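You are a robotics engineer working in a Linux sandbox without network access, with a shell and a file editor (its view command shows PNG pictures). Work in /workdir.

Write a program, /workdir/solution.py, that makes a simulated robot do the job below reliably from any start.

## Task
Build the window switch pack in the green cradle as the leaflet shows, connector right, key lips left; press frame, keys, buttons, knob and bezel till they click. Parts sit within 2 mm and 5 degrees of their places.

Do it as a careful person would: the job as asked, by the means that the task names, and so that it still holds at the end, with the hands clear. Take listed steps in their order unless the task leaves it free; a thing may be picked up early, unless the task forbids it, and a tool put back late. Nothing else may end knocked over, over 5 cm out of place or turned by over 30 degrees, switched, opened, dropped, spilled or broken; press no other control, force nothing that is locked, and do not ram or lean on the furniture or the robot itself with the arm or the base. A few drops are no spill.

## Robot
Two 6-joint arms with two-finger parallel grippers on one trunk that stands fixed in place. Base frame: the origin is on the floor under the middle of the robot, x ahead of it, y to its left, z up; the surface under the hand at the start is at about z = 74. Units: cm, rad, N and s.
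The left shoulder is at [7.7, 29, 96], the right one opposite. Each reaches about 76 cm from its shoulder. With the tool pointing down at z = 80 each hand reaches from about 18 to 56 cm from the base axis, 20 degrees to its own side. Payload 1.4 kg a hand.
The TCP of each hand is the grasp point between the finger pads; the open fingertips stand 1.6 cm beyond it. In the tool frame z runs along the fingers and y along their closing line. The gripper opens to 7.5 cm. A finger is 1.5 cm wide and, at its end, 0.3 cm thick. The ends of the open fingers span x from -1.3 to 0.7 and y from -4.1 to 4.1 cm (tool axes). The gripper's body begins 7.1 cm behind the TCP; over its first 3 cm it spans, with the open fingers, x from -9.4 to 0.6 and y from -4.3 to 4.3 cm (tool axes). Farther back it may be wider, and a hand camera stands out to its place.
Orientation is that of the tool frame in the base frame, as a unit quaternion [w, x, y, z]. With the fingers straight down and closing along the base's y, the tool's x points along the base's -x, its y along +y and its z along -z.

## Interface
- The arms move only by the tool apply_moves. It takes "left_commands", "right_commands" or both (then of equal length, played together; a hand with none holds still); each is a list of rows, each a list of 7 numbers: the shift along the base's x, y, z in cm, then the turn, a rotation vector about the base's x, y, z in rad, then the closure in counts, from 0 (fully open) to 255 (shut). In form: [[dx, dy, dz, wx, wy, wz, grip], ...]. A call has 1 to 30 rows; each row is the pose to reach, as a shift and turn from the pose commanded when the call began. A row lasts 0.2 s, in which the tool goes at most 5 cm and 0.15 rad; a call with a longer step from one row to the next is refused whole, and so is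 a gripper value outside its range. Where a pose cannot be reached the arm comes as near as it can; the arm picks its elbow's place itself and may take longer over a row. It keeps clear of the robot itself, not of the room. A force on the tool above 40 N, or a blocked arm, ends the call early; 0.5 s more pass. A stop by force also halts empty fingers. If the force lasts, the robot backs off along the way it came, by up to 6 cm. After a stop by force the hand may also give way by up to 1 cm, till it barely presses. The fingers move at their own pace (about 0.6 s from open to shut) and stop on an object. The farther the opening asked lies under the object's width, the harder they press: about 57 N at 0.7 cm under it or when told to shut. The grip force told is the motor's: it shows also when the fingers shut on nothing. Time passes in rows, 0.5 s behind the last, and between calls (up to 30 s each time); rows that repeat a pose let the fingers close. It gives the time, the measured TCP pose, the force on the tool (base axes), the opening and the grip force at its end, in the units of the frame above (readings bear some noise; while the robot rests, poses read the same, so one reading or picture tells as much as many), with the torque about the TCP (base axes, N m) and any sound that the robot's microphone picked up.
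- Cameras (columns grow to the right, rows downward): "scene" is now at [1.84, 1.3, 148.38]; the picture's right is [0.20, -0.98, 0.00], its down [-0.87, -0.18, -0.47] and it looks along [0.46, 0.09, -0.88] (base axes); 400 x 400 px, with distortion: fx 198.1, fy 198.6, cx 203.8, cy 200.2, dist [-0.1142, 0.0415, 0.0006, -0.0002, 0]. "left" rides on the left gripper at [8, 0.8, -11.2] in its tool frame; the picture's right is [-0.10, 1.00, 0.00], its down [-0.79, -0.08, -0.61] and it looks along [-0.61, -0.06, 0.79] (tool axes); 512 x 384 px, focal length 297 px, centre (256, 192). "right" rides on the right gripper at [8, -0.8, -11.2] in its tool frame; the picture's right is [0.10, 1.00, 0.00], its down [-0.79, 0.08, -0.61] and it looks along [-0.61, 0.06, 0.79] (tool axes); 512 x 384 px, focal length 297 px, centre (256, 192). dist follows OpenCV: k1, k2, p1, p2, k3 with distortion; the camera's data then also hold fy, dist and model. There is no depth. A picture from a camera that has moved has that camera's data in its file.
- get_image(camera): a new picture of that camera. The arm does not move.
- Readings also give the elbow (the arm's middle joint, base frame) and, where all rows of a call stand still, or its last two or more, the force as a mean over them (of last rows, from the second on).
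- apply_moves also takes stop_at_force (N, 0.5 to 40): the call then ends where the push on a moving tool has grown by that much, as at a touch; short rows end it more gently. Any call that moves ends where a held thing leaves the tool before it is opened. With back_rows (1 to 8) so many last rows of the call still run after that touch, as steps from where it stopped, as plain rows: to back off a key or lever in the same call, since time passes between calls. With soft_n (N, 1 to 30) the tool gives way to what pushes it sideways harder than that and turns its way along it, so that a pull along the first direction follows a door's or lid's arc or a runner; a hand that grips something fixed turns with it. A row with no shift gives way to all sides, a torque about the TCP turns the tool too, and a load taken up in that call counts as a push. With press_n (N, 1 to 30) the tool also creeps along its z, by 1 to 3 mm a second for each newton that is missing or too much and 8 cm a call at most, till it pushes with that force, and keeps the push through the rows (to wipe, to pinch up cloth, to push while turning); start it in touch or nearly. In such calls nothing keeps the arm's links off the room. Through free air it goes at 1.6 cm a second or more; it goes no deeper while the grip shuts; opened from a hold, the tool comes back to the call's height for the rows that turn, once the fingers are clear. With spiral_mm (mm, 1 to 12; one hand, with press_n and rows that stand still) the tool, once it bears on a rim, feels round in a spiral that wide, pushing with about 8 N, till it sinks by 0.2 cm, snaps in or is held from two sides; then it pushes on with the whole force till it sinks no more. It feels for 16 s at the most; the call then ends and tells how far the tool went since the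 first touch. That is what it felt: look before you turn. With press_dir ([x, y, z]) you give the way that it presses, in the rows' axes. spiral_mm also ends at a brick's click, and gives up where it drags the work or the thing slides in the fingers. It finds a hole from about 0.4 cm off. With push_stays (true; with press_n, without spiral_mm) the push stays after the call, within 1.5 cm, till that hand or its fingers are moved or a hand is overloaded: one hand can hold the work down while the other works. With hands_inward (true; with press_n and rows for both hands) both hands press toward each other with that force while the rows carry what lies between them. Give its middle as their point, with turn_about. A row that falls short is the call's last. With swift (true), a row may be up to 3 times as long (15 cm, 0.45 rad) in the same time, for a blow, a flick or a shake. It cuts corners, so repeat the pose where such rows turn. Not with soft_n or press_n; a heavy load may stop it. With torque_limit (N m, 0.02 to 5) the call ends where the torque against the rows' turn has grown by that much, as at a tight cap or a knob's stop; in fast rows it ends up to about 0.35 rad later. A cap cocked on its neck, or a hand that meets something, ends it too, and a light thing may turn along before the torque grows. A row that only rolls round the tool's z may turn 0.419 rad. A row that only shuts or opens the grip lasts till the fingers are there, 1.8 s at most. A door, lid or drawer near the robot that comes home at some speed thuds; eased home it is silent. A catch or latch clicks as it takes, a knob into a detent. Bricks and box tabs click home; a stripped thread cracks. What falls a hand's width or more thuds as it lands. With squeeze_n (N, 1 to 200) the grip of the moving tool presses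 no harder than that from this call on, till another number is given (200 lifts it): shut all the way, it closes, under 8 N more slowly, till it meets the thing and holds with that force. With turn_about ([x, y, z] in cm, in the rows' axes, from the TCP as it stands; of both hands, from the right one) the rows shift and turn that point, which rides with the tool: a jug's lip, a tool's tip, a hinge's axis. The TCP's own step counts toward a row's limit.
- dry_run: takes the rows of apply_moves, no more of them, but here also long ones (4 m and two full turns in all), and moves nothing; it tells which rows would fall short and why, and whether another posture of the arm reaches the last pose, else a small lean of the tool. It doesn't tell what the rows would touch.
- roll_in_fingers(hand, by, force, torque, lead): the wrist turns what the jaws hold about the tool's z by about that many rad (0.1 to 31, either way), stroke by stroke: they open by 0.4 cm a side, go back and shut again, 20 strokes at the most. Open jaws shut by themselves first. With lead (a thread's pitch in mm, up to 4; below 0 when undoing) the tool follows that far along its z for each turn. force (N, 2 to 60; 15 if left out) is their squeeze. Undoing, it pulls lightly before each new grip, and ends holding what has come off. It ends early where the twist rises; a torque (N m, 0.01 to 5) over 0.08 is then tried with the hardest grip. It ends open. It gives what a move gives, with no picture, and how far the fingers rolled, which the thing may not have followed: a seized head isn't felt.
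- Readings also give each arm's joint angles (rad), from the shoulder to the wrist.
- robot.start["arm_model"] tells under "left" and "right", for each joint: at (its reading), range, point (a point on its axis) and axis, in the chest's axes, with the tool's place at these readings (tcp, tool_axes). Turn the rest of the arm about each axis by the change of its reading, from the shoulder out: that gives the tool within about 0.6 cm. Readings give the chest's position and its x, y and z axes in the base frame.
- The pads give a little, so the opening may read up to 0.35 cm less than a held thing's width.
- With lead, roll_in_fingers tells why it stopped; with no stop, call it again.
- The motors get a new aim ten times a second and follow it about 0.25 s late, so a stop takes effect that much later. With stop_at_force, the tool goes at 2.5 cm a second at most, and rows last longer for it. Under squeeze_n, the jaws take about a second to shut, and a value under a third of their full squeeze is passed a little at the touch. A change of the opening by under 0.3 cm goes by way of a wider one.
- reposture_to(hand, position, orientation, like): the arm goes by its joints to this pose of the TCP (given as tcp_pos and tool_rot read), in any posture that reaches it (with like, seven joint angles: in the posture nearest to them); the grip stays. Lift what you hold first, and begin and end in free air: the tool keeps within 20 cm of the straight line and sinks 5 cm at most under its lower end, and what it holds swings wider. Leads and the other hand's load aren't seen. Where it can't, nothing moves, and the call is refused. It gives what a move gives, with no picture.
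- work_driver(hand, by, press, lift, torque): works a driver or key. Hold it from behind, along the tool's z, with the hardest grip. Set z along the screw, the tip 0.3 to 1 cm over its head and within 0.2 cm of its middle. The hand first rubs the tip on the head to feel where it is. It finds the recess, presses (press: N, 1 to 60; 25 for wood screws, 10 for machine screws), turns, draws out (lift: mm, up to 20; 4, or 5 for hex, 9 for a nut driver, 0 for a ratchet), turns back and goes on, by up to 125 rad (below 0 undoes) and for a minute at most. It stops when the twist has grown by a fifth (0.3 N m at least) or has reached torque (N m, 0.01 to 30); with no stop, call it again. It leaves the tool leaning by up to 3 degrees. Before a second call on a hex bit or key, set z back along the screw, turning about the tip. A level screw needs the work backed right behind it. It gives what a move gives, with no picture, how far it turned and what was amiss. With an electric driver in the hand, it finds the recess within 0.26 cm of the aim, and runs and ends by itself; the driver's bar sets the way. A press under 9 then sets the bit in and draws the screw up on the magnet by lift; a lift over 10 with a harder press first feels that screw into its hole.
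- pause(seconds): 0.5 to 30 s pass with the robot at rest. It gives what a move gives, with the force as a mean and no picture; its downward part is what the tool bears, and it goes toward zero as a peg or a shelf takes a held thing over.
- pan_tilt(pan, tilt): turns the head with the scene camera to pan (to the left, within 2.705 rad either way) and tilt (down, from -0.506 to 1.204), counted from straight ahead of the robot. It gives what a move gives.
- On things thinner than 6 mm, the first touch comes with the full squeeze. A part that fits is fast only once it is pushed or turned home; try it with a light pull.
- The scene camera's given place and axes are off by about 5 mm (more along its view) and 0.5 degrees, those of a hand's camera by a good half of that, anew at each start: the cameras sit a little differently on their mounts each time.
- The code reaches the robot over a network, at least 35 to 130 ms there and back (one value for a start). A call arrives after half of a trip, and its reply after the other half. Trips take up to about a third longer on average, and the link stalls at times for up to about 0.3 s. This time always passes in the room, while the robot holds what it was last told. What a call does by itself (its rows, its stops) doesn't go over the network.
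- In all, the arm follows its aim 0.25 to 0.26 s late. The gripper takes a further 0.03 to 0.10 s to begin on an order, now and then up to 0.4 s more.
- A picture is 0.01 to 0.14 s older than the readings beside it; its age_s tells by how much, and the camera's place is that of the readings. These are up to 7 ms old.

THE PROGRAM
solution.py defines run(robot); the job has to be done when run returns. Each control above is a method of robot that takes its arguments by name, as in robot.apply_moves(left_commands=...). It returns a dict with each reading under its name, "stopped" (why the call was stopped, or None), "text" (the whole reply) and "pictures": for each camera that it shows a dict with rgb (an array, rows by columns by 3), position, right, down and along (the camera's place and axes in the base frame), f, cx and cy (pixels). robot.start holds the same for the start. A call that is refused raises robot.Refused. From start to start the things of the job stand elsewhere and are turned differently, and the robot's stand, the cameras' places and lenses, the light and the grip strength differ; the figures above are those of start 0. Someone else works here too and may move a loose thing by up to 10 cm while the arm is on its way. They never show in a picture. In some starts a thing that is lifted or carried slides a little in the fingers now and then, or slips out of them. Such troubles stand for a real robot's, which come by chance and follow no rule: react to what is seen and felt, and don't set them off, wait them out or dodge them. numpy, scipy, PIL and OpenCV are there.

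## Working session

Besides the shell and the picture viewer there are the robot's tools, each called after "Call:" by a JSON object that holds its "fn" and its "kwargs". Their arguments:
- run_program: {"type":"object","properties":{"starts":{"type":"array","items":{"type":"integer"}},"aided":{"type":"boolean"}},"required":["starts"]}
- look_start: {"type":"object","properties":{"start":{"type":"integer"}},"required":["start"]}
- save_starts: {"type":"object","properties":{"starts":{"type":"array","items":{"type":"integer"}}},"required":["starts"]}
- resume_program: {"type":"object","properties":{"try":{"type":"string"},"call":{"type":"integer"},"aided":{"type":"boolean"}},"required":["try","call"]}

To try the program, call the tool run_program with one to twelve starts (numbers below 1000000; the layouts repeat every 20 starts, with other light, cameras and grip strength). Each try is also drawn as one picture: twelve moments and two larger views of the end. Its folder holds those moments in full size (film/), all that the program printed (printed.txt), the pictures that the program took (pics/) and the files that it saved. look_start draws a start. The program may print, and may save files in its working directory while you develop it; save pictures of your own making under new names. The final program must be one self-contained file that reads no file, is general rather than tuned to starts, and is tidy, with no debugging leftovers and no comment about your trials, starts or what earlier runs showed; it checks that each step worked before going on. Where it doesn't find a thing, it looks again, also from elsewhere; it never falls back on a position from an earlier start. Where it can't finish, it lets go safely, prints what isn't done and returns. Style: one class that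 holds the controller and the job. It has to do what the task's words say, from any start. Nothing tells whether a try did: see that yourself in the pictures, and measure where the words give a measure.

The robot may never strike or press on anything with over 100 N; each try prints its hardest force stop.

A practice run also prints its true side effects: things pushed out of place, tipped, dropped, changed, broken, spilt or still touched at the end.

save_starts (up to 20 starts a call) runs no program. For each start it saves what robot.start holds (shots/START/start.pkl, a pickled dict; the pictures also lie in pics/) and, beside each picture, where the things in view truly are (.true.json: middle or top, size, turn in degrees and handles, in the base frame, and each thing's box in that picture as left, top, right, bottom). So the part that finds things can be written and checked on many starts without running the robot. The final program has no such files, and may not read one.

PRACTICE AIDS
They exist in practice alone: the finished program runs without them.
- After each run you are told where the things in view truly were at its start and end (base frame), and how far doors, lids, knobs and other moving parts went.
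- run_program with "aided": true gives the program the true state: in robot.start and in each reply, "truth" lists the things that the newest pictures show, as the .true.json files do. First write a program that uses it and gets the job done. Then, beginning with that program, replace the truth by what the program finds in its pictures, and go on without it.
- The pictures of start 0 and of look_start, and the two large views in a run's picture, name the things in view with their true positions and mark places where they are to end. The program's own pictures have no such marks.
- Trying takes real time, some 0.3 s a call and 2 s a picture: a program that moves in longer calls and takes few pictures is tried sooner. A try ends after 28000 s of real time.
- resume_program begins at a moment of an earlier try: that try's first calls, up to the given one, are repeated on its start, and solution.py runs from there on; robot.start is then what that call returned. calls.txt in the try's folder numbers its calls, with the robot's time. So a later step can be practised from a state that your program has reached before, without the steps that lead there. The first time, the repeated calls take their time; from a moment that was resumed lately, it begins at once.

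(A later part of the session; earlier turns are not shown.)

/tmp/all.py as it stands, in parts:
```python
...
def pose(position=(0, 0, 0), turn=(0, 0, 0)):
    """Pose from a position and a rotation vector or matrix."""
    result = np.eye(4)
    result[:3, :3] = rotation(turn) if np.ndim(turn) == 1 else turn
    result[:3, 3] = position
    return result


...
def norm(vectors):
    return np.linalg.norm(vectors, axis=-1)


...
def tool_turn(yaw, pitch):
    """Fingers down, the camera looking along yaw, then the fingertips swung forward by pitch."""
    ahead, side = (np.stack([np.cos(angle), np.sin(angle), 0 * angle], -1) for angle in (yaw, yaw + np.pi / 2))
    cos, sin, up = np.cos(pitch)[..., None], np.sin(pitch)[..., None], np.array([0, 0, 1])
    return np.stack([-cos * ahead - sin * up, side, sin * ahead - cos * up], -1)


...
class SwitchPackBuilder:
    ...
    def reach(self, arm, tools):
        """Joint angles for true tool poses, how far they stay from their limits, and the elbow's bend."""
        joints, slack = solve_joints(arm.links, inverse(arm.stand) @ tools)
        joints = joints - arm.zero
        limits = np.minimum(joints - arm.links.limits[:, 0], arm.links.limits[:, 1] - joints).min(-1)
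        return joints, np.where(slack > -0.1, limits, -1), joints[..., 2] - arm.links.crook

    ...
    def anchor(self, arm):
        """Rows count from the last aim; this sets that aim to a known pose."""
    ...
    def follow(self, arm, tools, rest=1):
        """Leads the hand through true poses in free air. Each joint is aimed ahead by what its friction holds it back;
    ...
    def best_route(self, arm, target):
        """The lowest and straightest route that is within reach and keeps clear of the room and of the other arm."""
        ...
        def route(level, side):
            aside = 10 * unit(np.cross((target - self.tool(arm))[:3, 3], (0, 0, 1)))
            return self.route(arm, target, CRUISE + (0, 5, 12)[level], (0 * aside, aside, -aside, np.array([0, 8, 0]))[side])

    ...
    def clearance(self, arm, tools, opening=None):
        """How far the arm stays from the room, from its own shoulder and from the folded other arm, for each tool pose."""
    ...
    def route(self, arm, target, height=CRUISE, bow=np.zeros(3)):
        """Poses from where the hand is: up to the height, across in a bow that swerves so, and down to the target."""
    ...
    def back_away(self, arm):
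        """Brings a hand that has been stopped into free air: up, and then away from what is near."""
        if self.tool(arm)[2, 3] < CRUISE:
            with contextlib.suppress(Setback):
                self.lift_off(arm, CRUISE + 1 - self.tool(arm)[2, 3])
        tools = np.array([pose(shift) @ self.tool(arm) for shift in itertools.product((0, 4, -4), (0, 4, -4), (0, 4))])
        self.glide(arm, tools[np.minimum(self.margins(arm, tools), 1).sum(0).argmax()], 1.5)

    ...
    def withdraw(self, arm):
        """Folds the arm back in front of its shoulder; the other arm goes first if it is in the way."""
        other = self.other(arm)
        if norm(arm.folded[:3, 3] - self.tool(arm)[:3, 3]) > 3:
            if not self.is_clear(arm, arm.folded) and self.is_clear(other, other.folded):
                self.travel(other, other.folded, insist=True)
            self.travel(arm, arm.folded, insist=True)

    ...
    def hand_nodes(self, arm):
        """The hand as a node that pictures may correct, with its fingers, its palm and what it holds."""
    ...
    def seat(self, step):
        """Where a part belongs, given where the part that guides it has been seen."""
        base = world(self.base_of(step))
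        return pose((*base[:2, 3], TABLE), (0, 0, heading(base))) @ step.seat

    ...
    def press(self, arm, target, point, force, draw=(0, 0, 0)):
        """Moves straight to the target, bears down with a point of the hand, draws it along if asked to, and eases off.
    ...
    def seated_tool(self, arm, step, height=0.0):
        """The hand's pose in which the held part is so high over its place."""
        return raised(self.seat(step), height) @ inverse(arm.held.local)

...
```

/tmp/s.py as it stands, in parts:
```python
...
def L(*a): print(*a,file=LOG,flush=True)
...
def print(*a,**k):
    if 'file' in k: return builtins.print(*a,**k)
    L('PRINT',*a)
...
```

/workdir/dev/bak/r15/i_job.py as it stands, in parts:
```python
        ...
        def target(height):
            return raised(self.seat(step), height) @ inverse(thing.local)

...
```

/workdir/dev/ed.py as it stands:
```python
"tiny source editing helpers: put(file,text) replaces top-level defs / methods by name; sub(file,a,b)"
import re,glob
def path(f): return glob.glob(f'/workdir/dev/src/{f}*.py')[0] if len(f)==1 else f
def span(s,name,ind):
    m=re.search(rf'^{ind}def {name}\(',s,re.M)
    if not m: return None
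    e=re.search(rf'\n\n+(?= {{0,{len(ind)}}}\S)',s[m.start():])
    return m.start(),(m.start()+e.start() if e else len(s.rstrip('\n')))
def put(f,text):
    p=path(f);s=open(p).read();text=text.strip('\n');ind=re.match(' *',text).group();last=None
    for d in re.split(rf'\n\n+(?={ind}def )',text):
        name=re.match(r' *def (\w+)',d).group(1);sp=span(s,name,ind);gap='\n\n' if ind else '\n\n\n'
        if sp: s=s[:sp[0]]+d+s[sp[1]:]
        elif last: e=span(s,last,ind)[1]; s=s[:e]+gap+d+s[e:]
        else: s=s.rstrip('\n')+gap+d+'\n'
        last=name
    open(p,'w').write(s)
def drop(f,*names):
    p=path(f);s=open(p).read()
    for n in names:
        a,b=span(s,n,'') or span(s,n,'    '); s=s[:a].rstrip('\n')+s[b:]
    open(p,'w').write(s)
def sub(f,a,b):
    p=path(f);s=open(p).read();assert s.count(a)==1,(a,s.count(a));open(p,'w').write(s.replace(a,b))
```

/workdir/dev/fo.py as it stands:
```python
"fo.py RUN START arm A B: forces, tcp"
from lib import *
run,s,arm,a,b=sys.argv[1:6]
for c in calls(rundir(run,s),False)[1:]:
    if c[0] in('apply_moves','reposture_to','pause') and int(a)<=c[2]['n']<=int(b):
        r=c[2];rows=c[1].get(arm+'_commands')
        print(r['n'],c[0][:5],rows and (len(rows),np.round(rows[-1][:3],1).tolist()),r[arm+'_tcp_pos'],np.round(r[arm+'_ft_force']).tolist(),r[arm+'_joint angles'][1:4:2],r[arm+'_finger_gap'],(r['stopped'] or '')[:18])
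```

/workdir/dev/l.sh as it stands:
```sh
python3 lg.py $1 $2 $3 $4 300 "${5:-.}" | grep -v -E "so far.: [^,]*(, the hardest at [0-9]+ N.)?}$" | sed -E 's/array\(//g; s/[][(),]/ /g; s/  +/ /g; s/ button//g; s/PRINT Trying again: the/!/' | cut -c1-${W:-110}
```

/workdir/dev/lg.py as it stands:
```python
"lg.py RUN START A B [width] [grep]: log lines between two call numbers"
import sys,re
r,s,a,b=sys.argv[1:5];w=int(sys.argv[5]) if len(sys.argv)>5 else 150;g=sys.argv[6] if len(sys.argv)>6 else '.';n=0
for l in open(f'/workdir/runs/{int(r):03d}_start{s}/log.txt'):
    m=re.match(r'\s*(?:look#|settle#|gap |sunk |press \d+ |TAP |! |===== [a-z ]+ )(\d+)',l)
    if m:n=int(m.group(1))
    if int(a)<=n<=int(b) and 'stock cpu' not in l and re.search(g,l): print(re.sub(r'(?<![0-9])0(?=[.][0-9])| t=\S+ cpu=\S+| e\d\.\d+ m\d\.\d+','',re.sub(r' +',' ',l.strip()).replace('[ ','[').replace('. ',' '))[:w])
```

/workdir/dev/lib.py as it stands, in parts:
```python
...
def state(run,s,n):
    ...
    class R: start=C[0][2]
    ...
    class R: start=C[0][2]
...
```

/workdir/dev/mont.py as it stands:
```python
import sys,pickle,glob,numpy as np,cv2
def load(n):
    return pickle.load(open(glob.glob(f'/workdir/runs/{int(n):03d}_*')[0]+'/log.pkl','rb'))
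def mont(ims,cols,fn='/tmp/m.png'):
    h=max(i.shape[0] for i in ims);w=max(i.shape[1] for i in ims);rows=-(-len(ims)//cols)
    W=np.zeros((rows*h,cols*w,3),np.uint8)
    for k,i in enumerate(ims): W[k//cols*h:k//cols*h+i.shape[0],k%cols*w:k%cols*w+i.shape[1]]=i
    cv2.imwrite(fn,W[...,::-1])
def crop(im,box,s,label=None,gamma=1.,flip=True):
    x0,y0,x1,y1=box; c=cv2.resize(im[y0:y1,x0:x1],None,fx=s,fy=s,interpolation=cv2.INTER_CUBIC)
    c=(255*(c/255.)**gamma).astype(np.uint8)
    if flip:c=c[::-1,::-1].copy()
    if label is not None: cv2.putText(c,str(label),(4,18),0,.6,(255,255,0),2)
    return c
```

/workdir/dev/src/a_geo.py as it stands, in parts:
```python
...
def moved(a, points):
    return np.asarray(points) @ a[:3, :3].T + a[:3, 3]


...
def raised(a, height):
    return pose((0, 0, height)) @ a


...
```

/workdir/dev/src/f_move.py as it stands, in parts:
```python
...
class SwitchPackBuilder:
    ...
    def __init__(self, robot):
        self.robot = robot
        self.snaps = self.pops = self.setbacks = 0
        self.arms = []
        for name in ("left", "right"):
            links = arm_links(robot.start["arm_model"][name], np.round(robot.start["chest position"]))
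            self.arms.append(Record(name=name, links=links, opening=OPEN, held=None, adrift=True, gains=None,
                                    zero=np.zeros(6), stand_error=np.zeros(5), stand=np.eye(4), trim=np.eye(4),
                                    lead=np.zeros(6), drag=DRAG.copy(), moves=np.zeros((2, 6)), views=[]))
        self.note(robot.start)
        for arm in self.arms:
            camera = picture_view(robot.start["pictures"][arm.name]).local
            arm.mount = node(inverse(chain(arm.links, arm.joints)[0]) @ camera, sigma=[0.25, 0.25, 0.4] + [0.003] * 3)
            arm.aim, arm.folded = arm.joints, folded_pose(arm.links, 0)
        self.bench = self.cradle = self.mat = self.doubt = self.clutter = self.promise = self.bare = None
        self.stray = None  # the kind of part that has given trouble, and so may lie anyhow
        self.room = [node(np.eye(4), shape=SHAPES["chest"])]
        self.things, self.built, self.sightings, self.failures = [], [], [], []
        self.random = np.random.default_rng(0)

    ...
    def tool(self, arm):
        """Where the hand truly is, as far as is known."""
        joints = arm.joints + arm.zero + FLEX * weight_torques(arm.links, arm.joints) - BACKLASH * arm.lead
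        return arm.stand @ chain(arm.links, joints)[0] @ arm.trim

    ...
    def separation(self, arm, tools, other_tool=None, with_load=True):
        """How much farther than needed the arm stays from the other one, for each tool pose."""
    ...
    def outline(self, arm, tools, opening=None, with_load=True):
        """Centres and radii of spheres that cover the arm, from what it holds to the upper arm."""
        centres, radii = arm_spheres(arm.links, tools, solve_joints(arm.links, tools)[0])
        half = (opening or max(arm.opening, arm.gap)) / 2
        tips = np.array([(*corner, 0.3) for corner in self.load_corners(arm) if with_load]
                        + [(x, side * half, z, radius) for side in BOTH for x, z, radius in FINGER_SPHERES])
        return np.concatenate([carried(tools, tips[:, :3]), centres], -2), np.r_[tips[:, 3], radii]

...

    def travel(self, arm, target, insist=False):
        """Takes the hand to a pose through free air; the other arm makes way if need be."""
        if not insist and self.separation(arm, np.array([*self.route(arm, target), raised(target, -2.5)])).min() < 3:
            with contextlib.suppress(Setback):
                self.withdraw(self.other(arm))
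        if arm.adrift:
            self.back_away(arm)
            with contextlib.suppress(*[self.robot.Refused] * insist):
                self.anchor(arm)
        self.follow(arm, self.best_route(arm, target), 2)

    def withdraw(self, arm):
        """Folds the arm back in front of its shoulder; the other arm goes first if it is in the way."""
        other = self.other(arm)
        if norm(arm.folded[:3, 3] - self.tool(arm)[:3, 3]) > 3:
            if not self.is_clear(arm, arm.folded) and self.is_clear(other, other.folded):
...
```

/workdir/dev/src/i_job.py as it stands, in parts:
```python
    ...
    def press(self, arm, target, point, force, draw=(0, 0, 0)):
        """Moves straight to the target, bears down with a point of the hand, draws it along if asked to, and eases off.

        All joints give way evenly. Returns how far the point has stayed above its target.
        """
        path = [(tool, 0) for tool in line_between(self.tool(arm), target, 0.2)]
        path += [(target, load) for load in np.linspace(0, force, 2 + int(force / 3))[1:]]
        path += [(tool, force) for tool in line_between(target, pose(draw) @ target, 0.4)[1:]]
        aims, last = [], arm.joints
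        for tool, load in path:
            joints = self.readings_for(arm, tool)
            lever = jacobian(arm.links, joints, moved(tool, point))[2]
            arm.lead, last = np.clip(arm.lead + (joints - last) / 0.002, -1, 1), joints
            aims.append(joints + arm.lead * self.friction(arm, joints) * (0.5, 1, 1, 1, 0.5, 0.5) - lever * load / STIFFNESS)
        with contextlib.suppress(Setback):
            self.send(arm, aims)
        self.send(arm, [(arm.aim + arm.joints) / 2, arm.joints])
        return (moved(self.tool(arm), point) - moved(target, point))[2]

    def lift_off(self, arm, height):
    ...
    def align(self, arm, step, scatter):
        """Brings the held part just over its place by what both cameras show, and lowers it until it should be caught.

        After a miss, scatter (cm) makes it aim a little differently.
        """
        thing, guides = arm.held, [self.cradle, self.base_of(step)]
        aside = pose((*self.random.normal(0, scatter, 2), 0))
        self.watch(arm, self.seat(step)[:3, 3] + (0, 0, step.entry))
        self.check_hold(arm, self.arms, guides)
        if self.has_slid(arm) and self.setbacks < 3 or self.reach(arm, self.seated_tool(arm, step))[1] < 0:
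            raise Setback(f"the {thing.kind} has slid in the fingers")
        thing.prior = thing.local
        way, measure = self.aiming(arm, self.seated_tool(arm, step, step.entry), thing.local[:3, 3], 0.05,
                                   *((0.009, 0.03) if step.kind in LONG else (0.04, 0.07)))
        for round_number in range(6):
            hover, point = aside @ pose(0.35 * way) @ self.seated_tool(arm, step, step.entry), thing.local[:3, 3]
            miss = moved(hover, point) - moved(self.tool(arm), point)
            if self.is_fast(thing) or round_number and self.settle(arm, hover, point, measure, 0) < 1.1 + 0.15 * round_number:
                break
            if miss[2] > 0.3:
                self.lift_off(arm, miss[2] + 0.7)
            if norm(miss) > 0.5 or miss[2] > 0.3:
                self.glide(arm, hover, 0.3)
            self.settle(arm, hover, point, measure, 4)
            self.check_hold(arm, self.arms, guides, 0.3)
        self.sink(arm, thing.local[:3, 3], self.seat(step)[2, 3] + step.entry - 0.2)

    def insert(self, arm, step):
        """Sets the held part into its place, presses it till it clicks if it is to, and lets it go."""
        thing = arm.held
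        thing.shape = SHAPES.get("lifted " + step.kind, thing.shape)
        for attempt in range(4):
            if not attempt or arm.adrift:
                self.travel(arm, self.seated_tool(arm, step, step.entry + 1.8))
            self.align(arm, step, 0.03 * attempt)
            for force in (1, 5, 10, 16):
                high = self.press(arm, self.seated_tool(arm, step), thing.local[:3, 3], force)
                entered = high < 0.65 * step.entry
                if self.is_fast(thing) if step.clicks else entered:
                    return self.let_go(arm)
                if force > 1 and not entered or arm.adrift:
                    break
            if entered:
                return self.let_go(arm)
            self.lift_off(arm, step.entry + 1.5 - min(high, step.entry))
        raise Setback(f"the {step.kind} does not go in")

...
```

View /workdir/runs/029_start67/film.png

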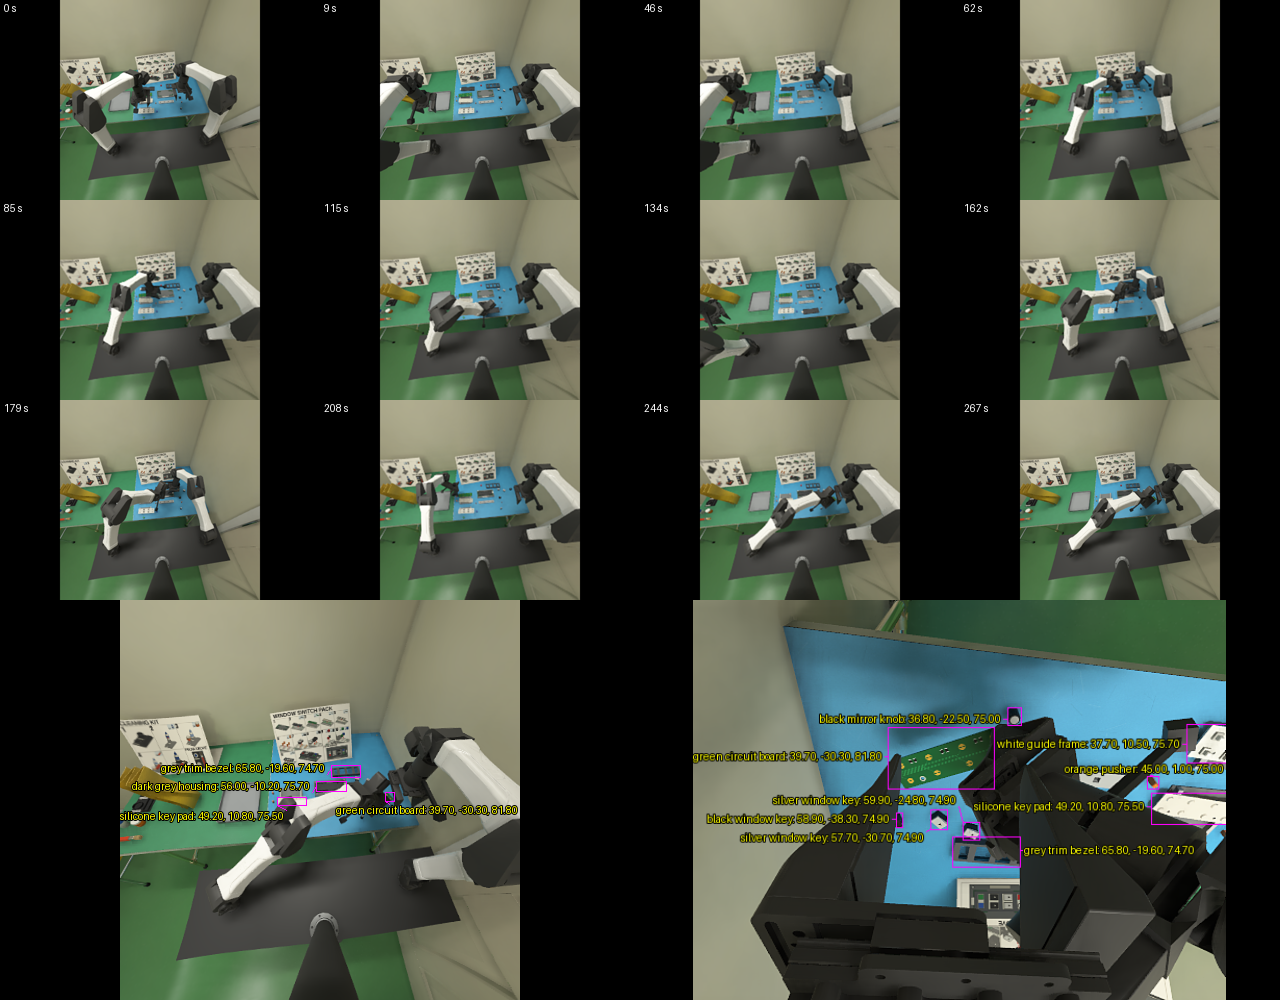

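```bash
cd /workdir/dev; sed -n 186,210p src/f_move.py; sed -n '/^def folded_pose/,/^$/p;/^def arm_spheres/,/^$/p' src/e_kin.py; sed -n 4,8p src/g_see.py; sed -n 50,55p src/g_see.py; cat > t.py <<'E'
from lib import *
b=state('29','67',85);L,R=b.arms
print('sep',b.separation(L,b.tool(L)),L.joints,R.joints)
c,r=b.outline(L,b.tool(L));c2,r2=b.outline(R,b.tool(R));d=norm(c[:,None]-c2)-r[:,None]-r2;i,j=np.unravel_index(d.argmin(),d.shape);print(i,j,c[i],r[i],c2[j],r2[j],R.gap)
for c in b.C[1:]:
    if c[0]=='apply_moves' and c[2]['n'] in(85,87,88,89): print(c[2]['n'],np.round(c[1]['left_commands'][0],2),np.round(c[1]['left_commands'][-1],2))
print(R.folded.round(2),R.links.limits)
E
python3 t.py
```

```text
    def as_read(self, arm, tools):
        """The poses that the robot would read for true ones. It keeps clear of itself by these."""
        return tool_poses(arm.links, self.reach(arm, tools)[0])

    def clearance(self, arm, tools, opening=None):
        """How far the arm stays from the room, from its own shoulder and from the folded other arm, for each tool pose."""
        (centres, radii), (read, _) = (self.outline(arm, poses, opening) for poses in (tools, self.as_read(arm, tools)))
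        distances = np.minimum(distance_to(self.room, centres), distance_to(self.room[:1], read) + 0.3)
        camera = carried(tools, arm.mount.local[None, :3, 3])
        room = np.minimum((distances - radii).min(-1), norm(centres[..., -4:, :] - camera).min(-1) - 9.5)
        near = norm(tools[..., :2, 3] - self.other(arm).folded[:2, 3]) < 30
        room[near] = np.minimum(room[near], self.separation(arm, tools[near], self.other(arm).folded))
        return room

    def separation(self, arm, tools, other_tool=None, with_load=True):
        """How much farther than needed the arm stays from the other one, for each tool pose."""
        def between(own, others):
            (centres, radii), (other_centres, other_radii) = self.outline(arm, own), self.outline(other, others, None, with_load)
            distances = cdist(centres.reshape(-1, 3), other_centres) - 1.25 * other_radii
            return (distances.min(1).reshape(centres.shape[:-1]) - 1.25 * radii).min(-1)

        other = self.other(arm)
        other_tool = self.tool(other) if other_tool is None else other_tool
        return np.minimum(between(tools, other_tool) - 1, between(self.as_read(arm, tools), self.as_read(other, other_tool)) - 2)

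def folded_pose(links, outward):
    """The pose of a hand that is drawn back in front of its shoulder, turned away from the other arm by an angle."""
    return pose(links.base, (0, 0, outward * np.sign(links.base[1]))) @ pose((21, 0, 5), tool_turn(0, 0.1))

def arm_spheres(links, tools, joints):
    """Centres and radii of spheres that cover the arm and its hand."""
    azimuth, lean, dip = links.signs[0] * joints[..., 0], joints[..., 1:2], joints[..., 1:4].sum(-1, keepdims=True) - np.pi / 2
    outward, up = np.stack([np.cos(azimuth), np.sin(azimuth), 0 * azimuth], -1), np.array([0, 0, 1])
    elbow = links.base + (links.shoulder + links.upper * np.sin(lean)) * outward + links.upper * np.cos(lean) * up
    wrist = carried(tools, links.pivot[None])[..., 0, :] - links.wrist * (np.cos(dip) * outward - np.sin(dip) * up)
    forearm = elbow[..., None, :] + np.linspace(0, 1, 6)[:, None] * (wrist - elbow)[..., None, :]
    upper_arm = links.base + np.linspace(0, 0.75, 4)[:, None] * (elbow - links.base)[..., None, :]
    centres = np.concatenate([carried(tools, HAND_SPHERES[:, :3]), forearm, upper_arm], -2)
    return centres, np.r_[HAND_SPHERES[:, 3], [5.0] * 10]

    def overview(self):
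        """A picture from the scene camera, and the pixels in it that the arms may hide."""
        view = picture_view(self.robot.get_image(camera="scene")["pictures"]["scene"])
        return view, np.any([shadowed(view, *self.outline(arm, self.tool(arm))) for arm in self.arms], 0)

    def parking_pose(self, arm):
        """The folded pose that is turned as far from the other arm as the walls allow."""
        tools = np.array([folded_pose(arm.links, outward) for outward in (0.7, 0.35, 0)])
        centres, radii = self.outline(arm, tools)
        return tools[np.minimum((distance_to(self.room[1:], centres) - radii).min(1), 5).argmax()]

sep 0.45447303768119873 [ 1.05  1.06  0.88  0.53  1.52 -0.04] [ 0.01 -0.18  1.85  1.33  1.58  0.02]
6 0 [ 33.29 -25.62  94.78] 3.25 [ 27.68 -26.21 100.47] 0.9 5.88
85 [ -0.02   0.01   1.14  -0.     0.    -0.   255.  ] [-21.5  -44.61  -4.57   0.03   0.09   0.52 255.  ]
87 [  1.03   0.01   1.87  -0.04  -0.02   0.   255.  ] [  4.57   3.64   1.74  -0.04  -0.03   0.   255.  ]
88 [  0.95   0.09   1.89  -0.04  -0.02  -0.01 255.  ] [  4.49   3.71   1.77  -0.04  -0.03  -0.01 255.  ]
89 [  0.95   0.09   1.89  -0.04  -0.02  -0.01 255.  ] [  4.49   3.71   1.77  -0.04  -0.03  -0.01 255.  ]
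[[ -1.    0.    0.1  27. ]
 [  0.    1.    0.  -30. ]
 [ -0.1   0.   -1.  101. ]
 [  0.    0.    0.    1. ]] [[-2.58  3.02]
 [-1.54  2.06]
 [ 0.03  3.05]
 [-1.54  1.54]
 [ 0.03  3.11]
 [-2.06  2.06]]
```

```bash
cd /workdir/dev; python3 - <<'E'
from lib import *
b=state('29','67',85);L,R=b.arms
for h,p in((5,.1),(12,.5),(15,.7),(18,.9),(15,.9)):
    T=pose(R.links.base)@pose((21,0,h),tool_turn(0,p));print(h,p,[np.round(x,2) for x in b.reach(R,T)],b.separation(L,b.tool(L),T).round(1),b.clearance(R,T[None]).round(1))
E
for a in "63 29 38" "64 583 590" "66 598 604" "69 588 600" "73 735 748" "75 727 740"; do echo "-- $a"; W=150 sh l.sh 029 $a 'sunk|press|!|seat|gap' | sed 's/apply_moves//; s/.stops so far.: 1//'; done
```

```text
5 0.1 [array([ 0.  , -0.15,  1.83,  1.36,  1.57,  0.  ]), np.float64(0.18), np.float64(1.6)] 0.5 [3.7]
12 0.5 [array([ 0.  , -0.44,  1.79,  1.29,  1.57,  0.  ]), np.float64(0.24), np.float64(1.55)] 3.5 [5.1]
15 0.7 [array([ 0.  , -0.57,  1.79,  1.22,  1.57,  0.  ]), np.float64(0.32), np.float64(1.55)] 4.8 [5.7]
18 0.9 [array([ 0.  , -0.68,  1.81,  1.11,  1.57,  0.  ]), np.float64(0.42), np.float64(1.57)] 6.2 [5.7]
15 0.9 [array([ 0.  , -0.75,  1.97,  1.02,  1.57,  0.  ]), np.float64(0.51), np.float64(1.73)] 4.8 [5.7]
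-- 63 29 38
gap 31 4.9 5.0 -.5 0 -.1 0 -0 0 
! 33  {'stopped': 'stopped in row 5 left hand : the held thing left the tool; the commanded pose is now the measured one'}
-- 64 583 590
press 5 584 .7 .4 0 
press 10 586 -.2 .3 .1 
! 587  {'heard': 'snap'  'stopped': 'stopped in row 9 left hand : the arm was blocked; the commanded pose is now the measu
press 16 588 .7 -.9 -1 
-- 66 598 604
press 5 599 -1.4 .5 0 
press 10 601 -2.5 -.1 -.6 
! 602  {'heard': 'snap'  'stopped': 'stopped in row 10 right hand : the arm was blocked; the commanded pose is now the mea
press 16 603 -2.2 .1 -2.2 
-- 69 588 600
press 1 589 8 .5 2.2 
press 5 591 6.2 .2 1.9 
press 10 593 6 -.7 1.4 
! 594  { 'stopped': 'stopped in row 12 left hand : the arm was blocked; the commanded pose is now the measured one'}
press 16 595 5.7 -.9 1.3 
seat .1 .2 0 0 0 -0 .41 57.2 -2.3 74.7 164.0 90 74.0 75.4 
-- 73 735 748
sunk 736 .1 -.2 7.1 -.2 .4 -0 
press 1 738 1.7 .1 1.5 
press 5 740 2.4 -.6 .9 
! 741  { 'stopped': 'stopped in row 8 left hand : the arm was blocked; the commanded pose is now the measured one'}
press 10 742 .6 -.6 .3 
seat .5 .2 1.3 .9 -1.6 1.8 .96 54.8 4.9 77.6 136.0 0 76.8 78.3 
-- 75 727 740
sunk 727 -.5 -.7 4.6 -.1 -.5 .6 
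press 1 729 .1 1.8 .7 
press 5 731 -.6 1.2 .9 
! 732  { 'stopped': 'stopped in row 8 right hand : the arm was blocked; the commanded pose is now the measured one'}
press 10 733 -1.3 1.5 .3 
seat -.4 .1 1 .9 .2 -.1 .96 56.6 6.7 77.6 -135.0 0 76.8 78.3 
```

```bash
cd /workdir/dev; W=170 sh l.sh 029 69 560 589 'plan|sunk|press|!|seat|gap|held'; python3 fo.py 029 69 left 584 589;  S=260 python3 show.py 029 69 586:green:2.5+ 599:green:5; cat > t.py <<'E'
import re,glob,numpy as np
o=[]
for f in glob.glob('/workdir/runs/02[789]_*/log.txt'):
    k=''
    for l in open(f):
        if l.startswith('====='): k=l[6:12]
        if l.startswith('press 1 '):
            v=[float(x) for x in re.findall(r'-?\d+\.\d*',l)];o.append((round(np.hypot(*v[:2]),1),v[2],k,f[14:25]+l.split()[2]))
print(len(o),*sorted(o)[-14:],sep='\n')
E
python3 t.py
```

```text
plan green@ 2.4 13.6 -0 80/0 s.00x0 'left' 35 1.4 False 
gap 567 1.33 1.4 -0 0 2.3 0 .1 0 
look#568 l .2 .1 .1 0 -0 -0 *gre.97 bla.19 held .3 -.1 1.2 .1 .3 0 
look#573 l 0 .1 -0 -.2 -.2 -0 r -.3 -0 -.2 .1 -.1 -0 *cra.86 *gre1.00 *fra.62 sil.54 held -.5 0 1.8 -0 1.9 -.1 
look#579 l .1 -.6 .3 -.2 -.1 .1 r -.3 .3 -.2 .1 -.1 -.1 *cra.84 *gre.81 *fra.54 held 1.7 -.1 -.7 0 .7 .2 
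look#583 l .4 -.4 .2 -.1 -0 .1 r -.2 .3 -.1 .1 -.1 -.1 *cra.84 *gre.99 *fra.52 held .6 0 -0 -0 1 -0 
look#586 l .3 .1 0 -.2 -.1 0 r -.2 .2 0 0 -.1 -.1 *cra.84 *gre.99 *fra.53 held .6 -0 -0 -0 .9 0 
sunk 587 .8 .2 8.1 .1 .6 .2 
press 1 589 8 .5 2.2 
584 apply (3, [0.3, -0.2, 0.2]) [53.07, 2.89, 80.23] [0.0, 0.0, -0.0] [0.803, 1.534] 1.33 
587 apply (9, [-0.6, 0.3, -2.1]) [52.93, 2.93, 79.65] [-4.0, 2.0, 2.0] [0.815, 1.536] 1.33 
588 apply (8, [-0.8, 0.5, -1.8]) [53.36, 2.68, 78.91] [0.0, -0.0, 7.0] [0.831, 1.557] 1.33 
589 apply (2, [1.6, -1.0, 2.5]) [53.46, 2.57, 79.08] [-2.0, -0.0, 2.0] [0.829, 1.557] 1.33 
618
(np.float64(5.5), 7.1, 'blue b', '028_start71773')
(np.float64(5.5), 13.5, 'black ', '028_start611429')
(np.float64(5.5), 13.7, 'black ', '028_start611214')
(np.float64(5.5), 13.9, 'black ', '028_start61744')
(np.float64(5.9), 14.7, 'black ', '028_start61817')
(np.float64(5.9), 15.4, 'black ', '028_start611465')
(np.float64(6.4), 13.1, 'black ', '028_start611515')
(np.float64(6.4), 14.5, 'black ', '028_start611250')
(np.float64(6.4), 14.5, 'black ', '028_start61916')
(np.float64(6.6), 14.7, 'black ', '028_start61779')
(np.float64(6.7), 12.4, 'black ', '028_start611108')
(np.float64(7.1), 14.2, 'black ', '028_start611311')
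(np.float64(7.2), 13.7, 'black ', '028_start611290')
(np.float64(8.0), 2.2, 'green ', '029_start69589')
```

View /tmp/m.png

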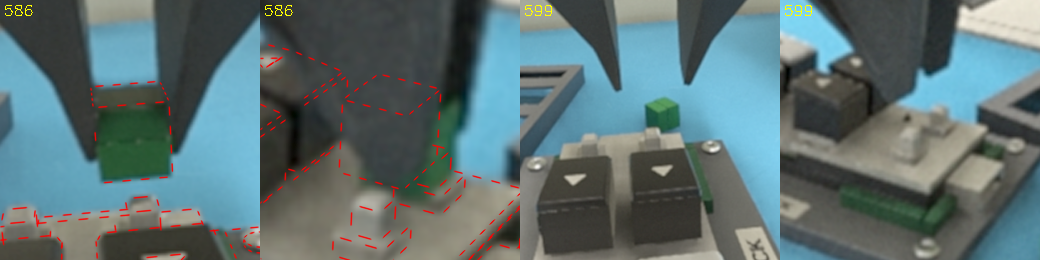

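```bash
cd /workdir/dev; cat > t.py <<'E'
import re,glob,numpy as np,collections
E=dict(hou=6,boa=12,pad=10.5,fra=6,pus=11,sil=5.5,bla=5.5,red=6.5,kno=6.5,gre=6.5,blu=6.5,bez=15);R=[]
for f in glob.glob('/workdir/runs/02[789]_*/log.txt'):
    if '028_start61' in f: continue
    for l in open(f):
        if l.startswith('====='): k=l[6:9]
        v=[float(x) for x in re.findall(r'-?\d+\.\d*',l)]
        if l.startswith('sunk'): R.append(dict(k=k,s=v[2]-E[k],p=[],f=f[14:25]+'#'+l.split()[1]))
        if l.startswith('press') and R and R[-1]['k']==k and l.split()[1] in('1','5','10','16') and not R[-1].get('done'): R[-1]['p'].append(v)
        if l.startswith('seat') and R: R[-1]['done']=1
R=[r for r in R if r['p']]
for r in R: r['ok']=r['p'][-1][2]<.65*E[r['k']];r['lat']=max(np.hypot(*p[:2]) for p in r['p'])
for a,b in((-9,-3),(-3,-2),(-2,-1),(-1,0),(0,1),(1,2),(2,9)):
    x=[r for r in R if a<=r['s']<b and r['k'] not in'hou boa pad fra bez'];y=[r for r in R if a<=r['s']<b and r['k'] in'hou boa pad fra bez'];print(a,b,len(x),sum(not r['ok'] for r in x),'|',len(y),sum(not r['ok'] for r in y))
for r in sorted([r for r in R if r['ok']],key=lambda r:-r['lat'])[:10]: print(r['f'],r['k'],round(r['s'],1),r['p'])
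E
python3 t.py
```

```text
-9 -3 50 0 | 56 0
-3 -2 141 0 | 71 0
-2 -1 130 5 | 28 0
-1 0 73 5 | 13 1
0 1 19 3 | 3 0
1 2 2 1 | 0 0
2 9 0 0 | 0 0
029_start69#587 gre 1.6 [[8.0, 0.5, 2.2], [6.2, 0.2, 1.9], [6.0, -0.7, 1.4], [5.7, -0.9, 1.3]]
028_start53#728 bez -2.3 [[-2.1, 3.0, 0.8], [-2.3, 3.2, -0.6]]
029_start69#509 red -1.3 [[-1.0, 2.5, 1.3], [-2.5, 3.0, 1.5], [-2.5, 1.6, 0.2], [-0.6, 2.0, -0.4]]
027_start46#534 kno 0.1 [[-1.6, 3.5, 3.0], [-1.7, 3.0, 2.6], [-2.6, 2.0, 1.3]]
028_start52#562 red 0.3 [[0.3, 3.2, 2.1], [0.3, 3.7, 2.2], [0.5, 2.9, 1.0]]
028_start48#261 pus -2.6 [[-2.0, 3.0, -0.9]]
029_start65#567 gre -2.1 [[1.7, -1.5, 1.1], [2.5, -0.3, 1.8], [3.4, -1.1, 0.4]]
027_start55#564 gre -0.7 [[-0.5, 3.4, 1.2], [-0.7, 1.3, 0.3], [-0.7, 1.5, 0.8]]
029_start69#736 blu -0.6 [[1.6, -1.3, 1.7], [1.9, -2.0, 1.5], [1.9, -2.8, 0.5]]
027_start46#235 pus -0.2 [[-1.8, 2.8, 2.4]]
```

```bash
cd /workdir/dev; grep -n "folded_pose\|\.folded" src/*.py | cut -c1-140; python3 - <<'E'
from ed import *
sub('i','''        All joints give way evenly. Returns how far the point has stayed above its target.''','''        All joints give way evenly. Returns where the point has stayed, as seen from its target.''')
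sub('i','''        return (moved(self.tool(arm), point) - moved(target, point))[2]''','''        return moved(self.tool(arm), point) - moved(target, point)''')
sub('i','''                high = self.press(arm, self.seated_tool(arm, step), thing.local[:3, 3], force)
                entered = high < 0.65 * step.entry
''','''                *aside, high = self.press(arm, self.seated_tool(arm, step), thing.local[:3, 3], force)
                entered = high < 0.65 * step.entry and np.hypot(*aside) < 0.55
''')
sub('i','''self.seat(step)[2, 3] + step.entry - 0.2)''','''self.seat(step)[2, 3] + step.entry - 0.2, 2)''')
sub('i','''                with contextlib.suppress(Setback):
                    self.withdraw(arm)
        for arm in self.arms:
            self.hand_nodes(arm)''','''                with contextlib.suppress(Setback):
                    self.back_away(arm)
                    self.withdraw(arm)
        for arm in self.arms:
            self.hand_nodes(arm)''')
put('e','''
def folded_pose(links, outward=0, rise=0):
    """The pose of a hand that is drawn back in front of its shoulder; it may be turned away from the other arm, or raised."""
    return pose(links.base, (0, 0, outward * np.sign(links.base[1]))) @ pose((21, 0, 5 + rise), tool_turn(0, 0.1 + 0.06 * rise))
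''')
put('f','''
    def travel(self, arm, target, insist=False):
        """Takes the hand to a pose through free air; the other arm makes way if need be."""
        other = self.other(arm)
        if not insist and self.separation(arm, np.array([*self.route(arm, target), raised(target, -2.5)])).min() < 3:
            with contextlib.suppress(Setback):
                self.withdraw(other)
                if self.separation(arm, self.best_route(arm, target)).min() < 2:
                    self.travel(other, folded_pose(other.links, rise=13), insist=True)
        if arm.adrift:
            self.back_away(arm)
            with contextlib.suppress(*[self.robot.Refused] * insist):
                self.anchor(arm)
        self.follow(arm, self.best_route(arm, target), 2)
''')
sub('f','folded_pose(arm.links, 0)','folded_pose(arm.links)')
E
grep -n "def norm" -A3 src/a_geo.py; W=170 sh l.sh 029 69 352 384 'plan|sunk|press|!|seat|gap|TAP'; W=170 sh l.sh 029 73 440 492 'plan|sunk|press|!|seat|gap|TAP|==';  W=170 sh l.sh 029 66 132 160 'plan|look|!|gap'; W=170 sh l.sh 029 73 678 720 'plan|look|!|gap|TAP|new'
```

```text
src/e_kin.py:93:def folded_pose(links, outward):
src/f_move.py:35:            arm.aim, arm.folded = arm.joints, folded_pose(arm.links, 0)
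src/f_move.py:196:        near = norm(tools[..., :2, 3] - self.other(arm).folded[:2, 3]) < 30
src/f_move.py:197:        room[near] = np.minimum(room[near], self.separation(arm, tools[near], self.other(arm).folded))
src/f_move.py:267:        if norm(arm.folded[:3, 3] - self.tool(arm)[:3, 3]) > 3:
src/f_move.py:268:            if not self.is_clear(arm, arm.folded) and self.is_clear(other, other.folded):
src/f_move.py:269:                self.travel(other, other.folded, insist=True)
src/f_move.py:270:            self.travel(arm, arm.folded, insist=True)
src/g_see.py:37:                    arm.folded = self.parking_pose(arm)
src/g_see.py:52:        tools = np.array([folded_pose(arm.links, outward) for outward in (0.7, 0.35, 0)])
67:def norm(vectors):
68-    return np.linalg.norm(vectors, axis=-1)
69-
70-
plan silver key@ 19.8 -10 -0 -21/1 s.00x0 'left' 46 2.6 False 
gap 358 1.8 1.88 -.1 0 2.2 0 -0 0 
sunk 372 -.5 -.6 4.4 -.5 .5 -.1 
! 373 apply_moves {'heard': 'snap'}
press 1 374 1 -.1 .6 
! 375 apply_moves {'heard': 'pop'}
seat -.2 -.3 0 1.3 .9 -.9 .75 47.3 8.8 77.5 -45.0 0 76.6 78.5 
TAP 378 46.76 8.58 78.32 10
! 383 apply_moves {'heard': 'snap'}
press 10 384 -1.1 -1.1 1.8 
sunk 445 -.1 -0 5.6 .2 .2 -.3 
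! 446 apply_moves {'heard': 'snap'}
press 1 447 1.4 1.7 .6 
===== black key 449 777.0
plan black key@ 19.2 5.8 -.1 24/1 s.95x40 'left' -31 inf False 
plan black key@ 14.7 -5.5 -0 -1/0 s.00x0 'left' 45 1.8 False 
gap 456 1.75 1.88 -1 0 .2 0 0 0 
sunk 481 .5 .5 6.2 .5 .3 .2 
! 482 apply_moves {'heard': 'snap'}
press 1 483 1.6 .3 -0 
===== black key 485 834.9
plan black key@ 19.2 5.7 -.1 26/0 s.00x0 'left' -30 inf False 
TAP 485 71.37 -1.31 75.7 3 -7.29 -3.19 -0 
press 3 491 -30.3 -80.7 -10 
look#132 l .5 -.2 -.2 -.1 .1 -0 r -.1 -.4 0 0 -.1 0 *cra.87 hou.55 *pad.76
plan frame@ 3 -6.4 .8 166/1 s.81x459 'left' 0 8.1 True 
look#135 l .1 -1.8 -.7 -.3 .2 -.2 *fra.79 hou.48
plan frame@ 2.9 -6.5 .9 167/0 s.79x260 'left' 10 8.4 True 
look#151 l .4 .4 -.3 -.2 0 -0 *fra.82
gap 158 4.9 5.0 -0 0 .8 0 .2 0 
look#159 l .6 -.2 -.4 -.1 .2 -.1 *fra.66 hou.48 held .7 -.6 .2 .4 -.2 -.9 
plan blue@ 11.6 9.2 0 75/0 s.00x0 'left' 50 4.8 True 
look#681 l .9 -4.6 -.4 -.3 .2 0 *blu.99 gre.45
plan blue@ 11.5 9.2 0 76/0 s.99x28 'left' 50 5.6 True 
look#696 l .4 -3.9 .3 -.3 0 -.2 *blu.84 gre.59
plan blue@ 12.4 7.9 0 55/0 s.84x32 'left' 50 9.4 False 
look#698 l .3 .3 -.5 .2 -.1 0 *blu.93
gap 706 1.3 1.4 -1.4 0 2.5 0 -.3 0 
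look#707 l .2 .1 -.2 .1 -0 0 cra.49 bez.57 hou.34 fra.05 gre.46 held 0 0 0 0 0 0. 
look#712 l -.2 1 -.9 -.3 -.2 -.1 r -.4 1.1 .1 -0 0 0 *cra.94 *blu.92 *fra.83 sil.59 held 6.1 -.1 -.7 .2 -.8 .1 
look#719 l -.8 .2 -.5 -.3 -.1 -.1 r -.5 1 .1 -.1 0 0 *cra.94 *blu.95 *fra.80 held .2 0 -0 0 -0 0 
```

```bash
cd /workdir/dev; cat src/*.py tap.py e13.py > ../solution.py; python3 chk.py; rm -rf bak/r30; cp -r src bak/r30
```

```text
unused: ['os'] ['__init__', 'build']
```

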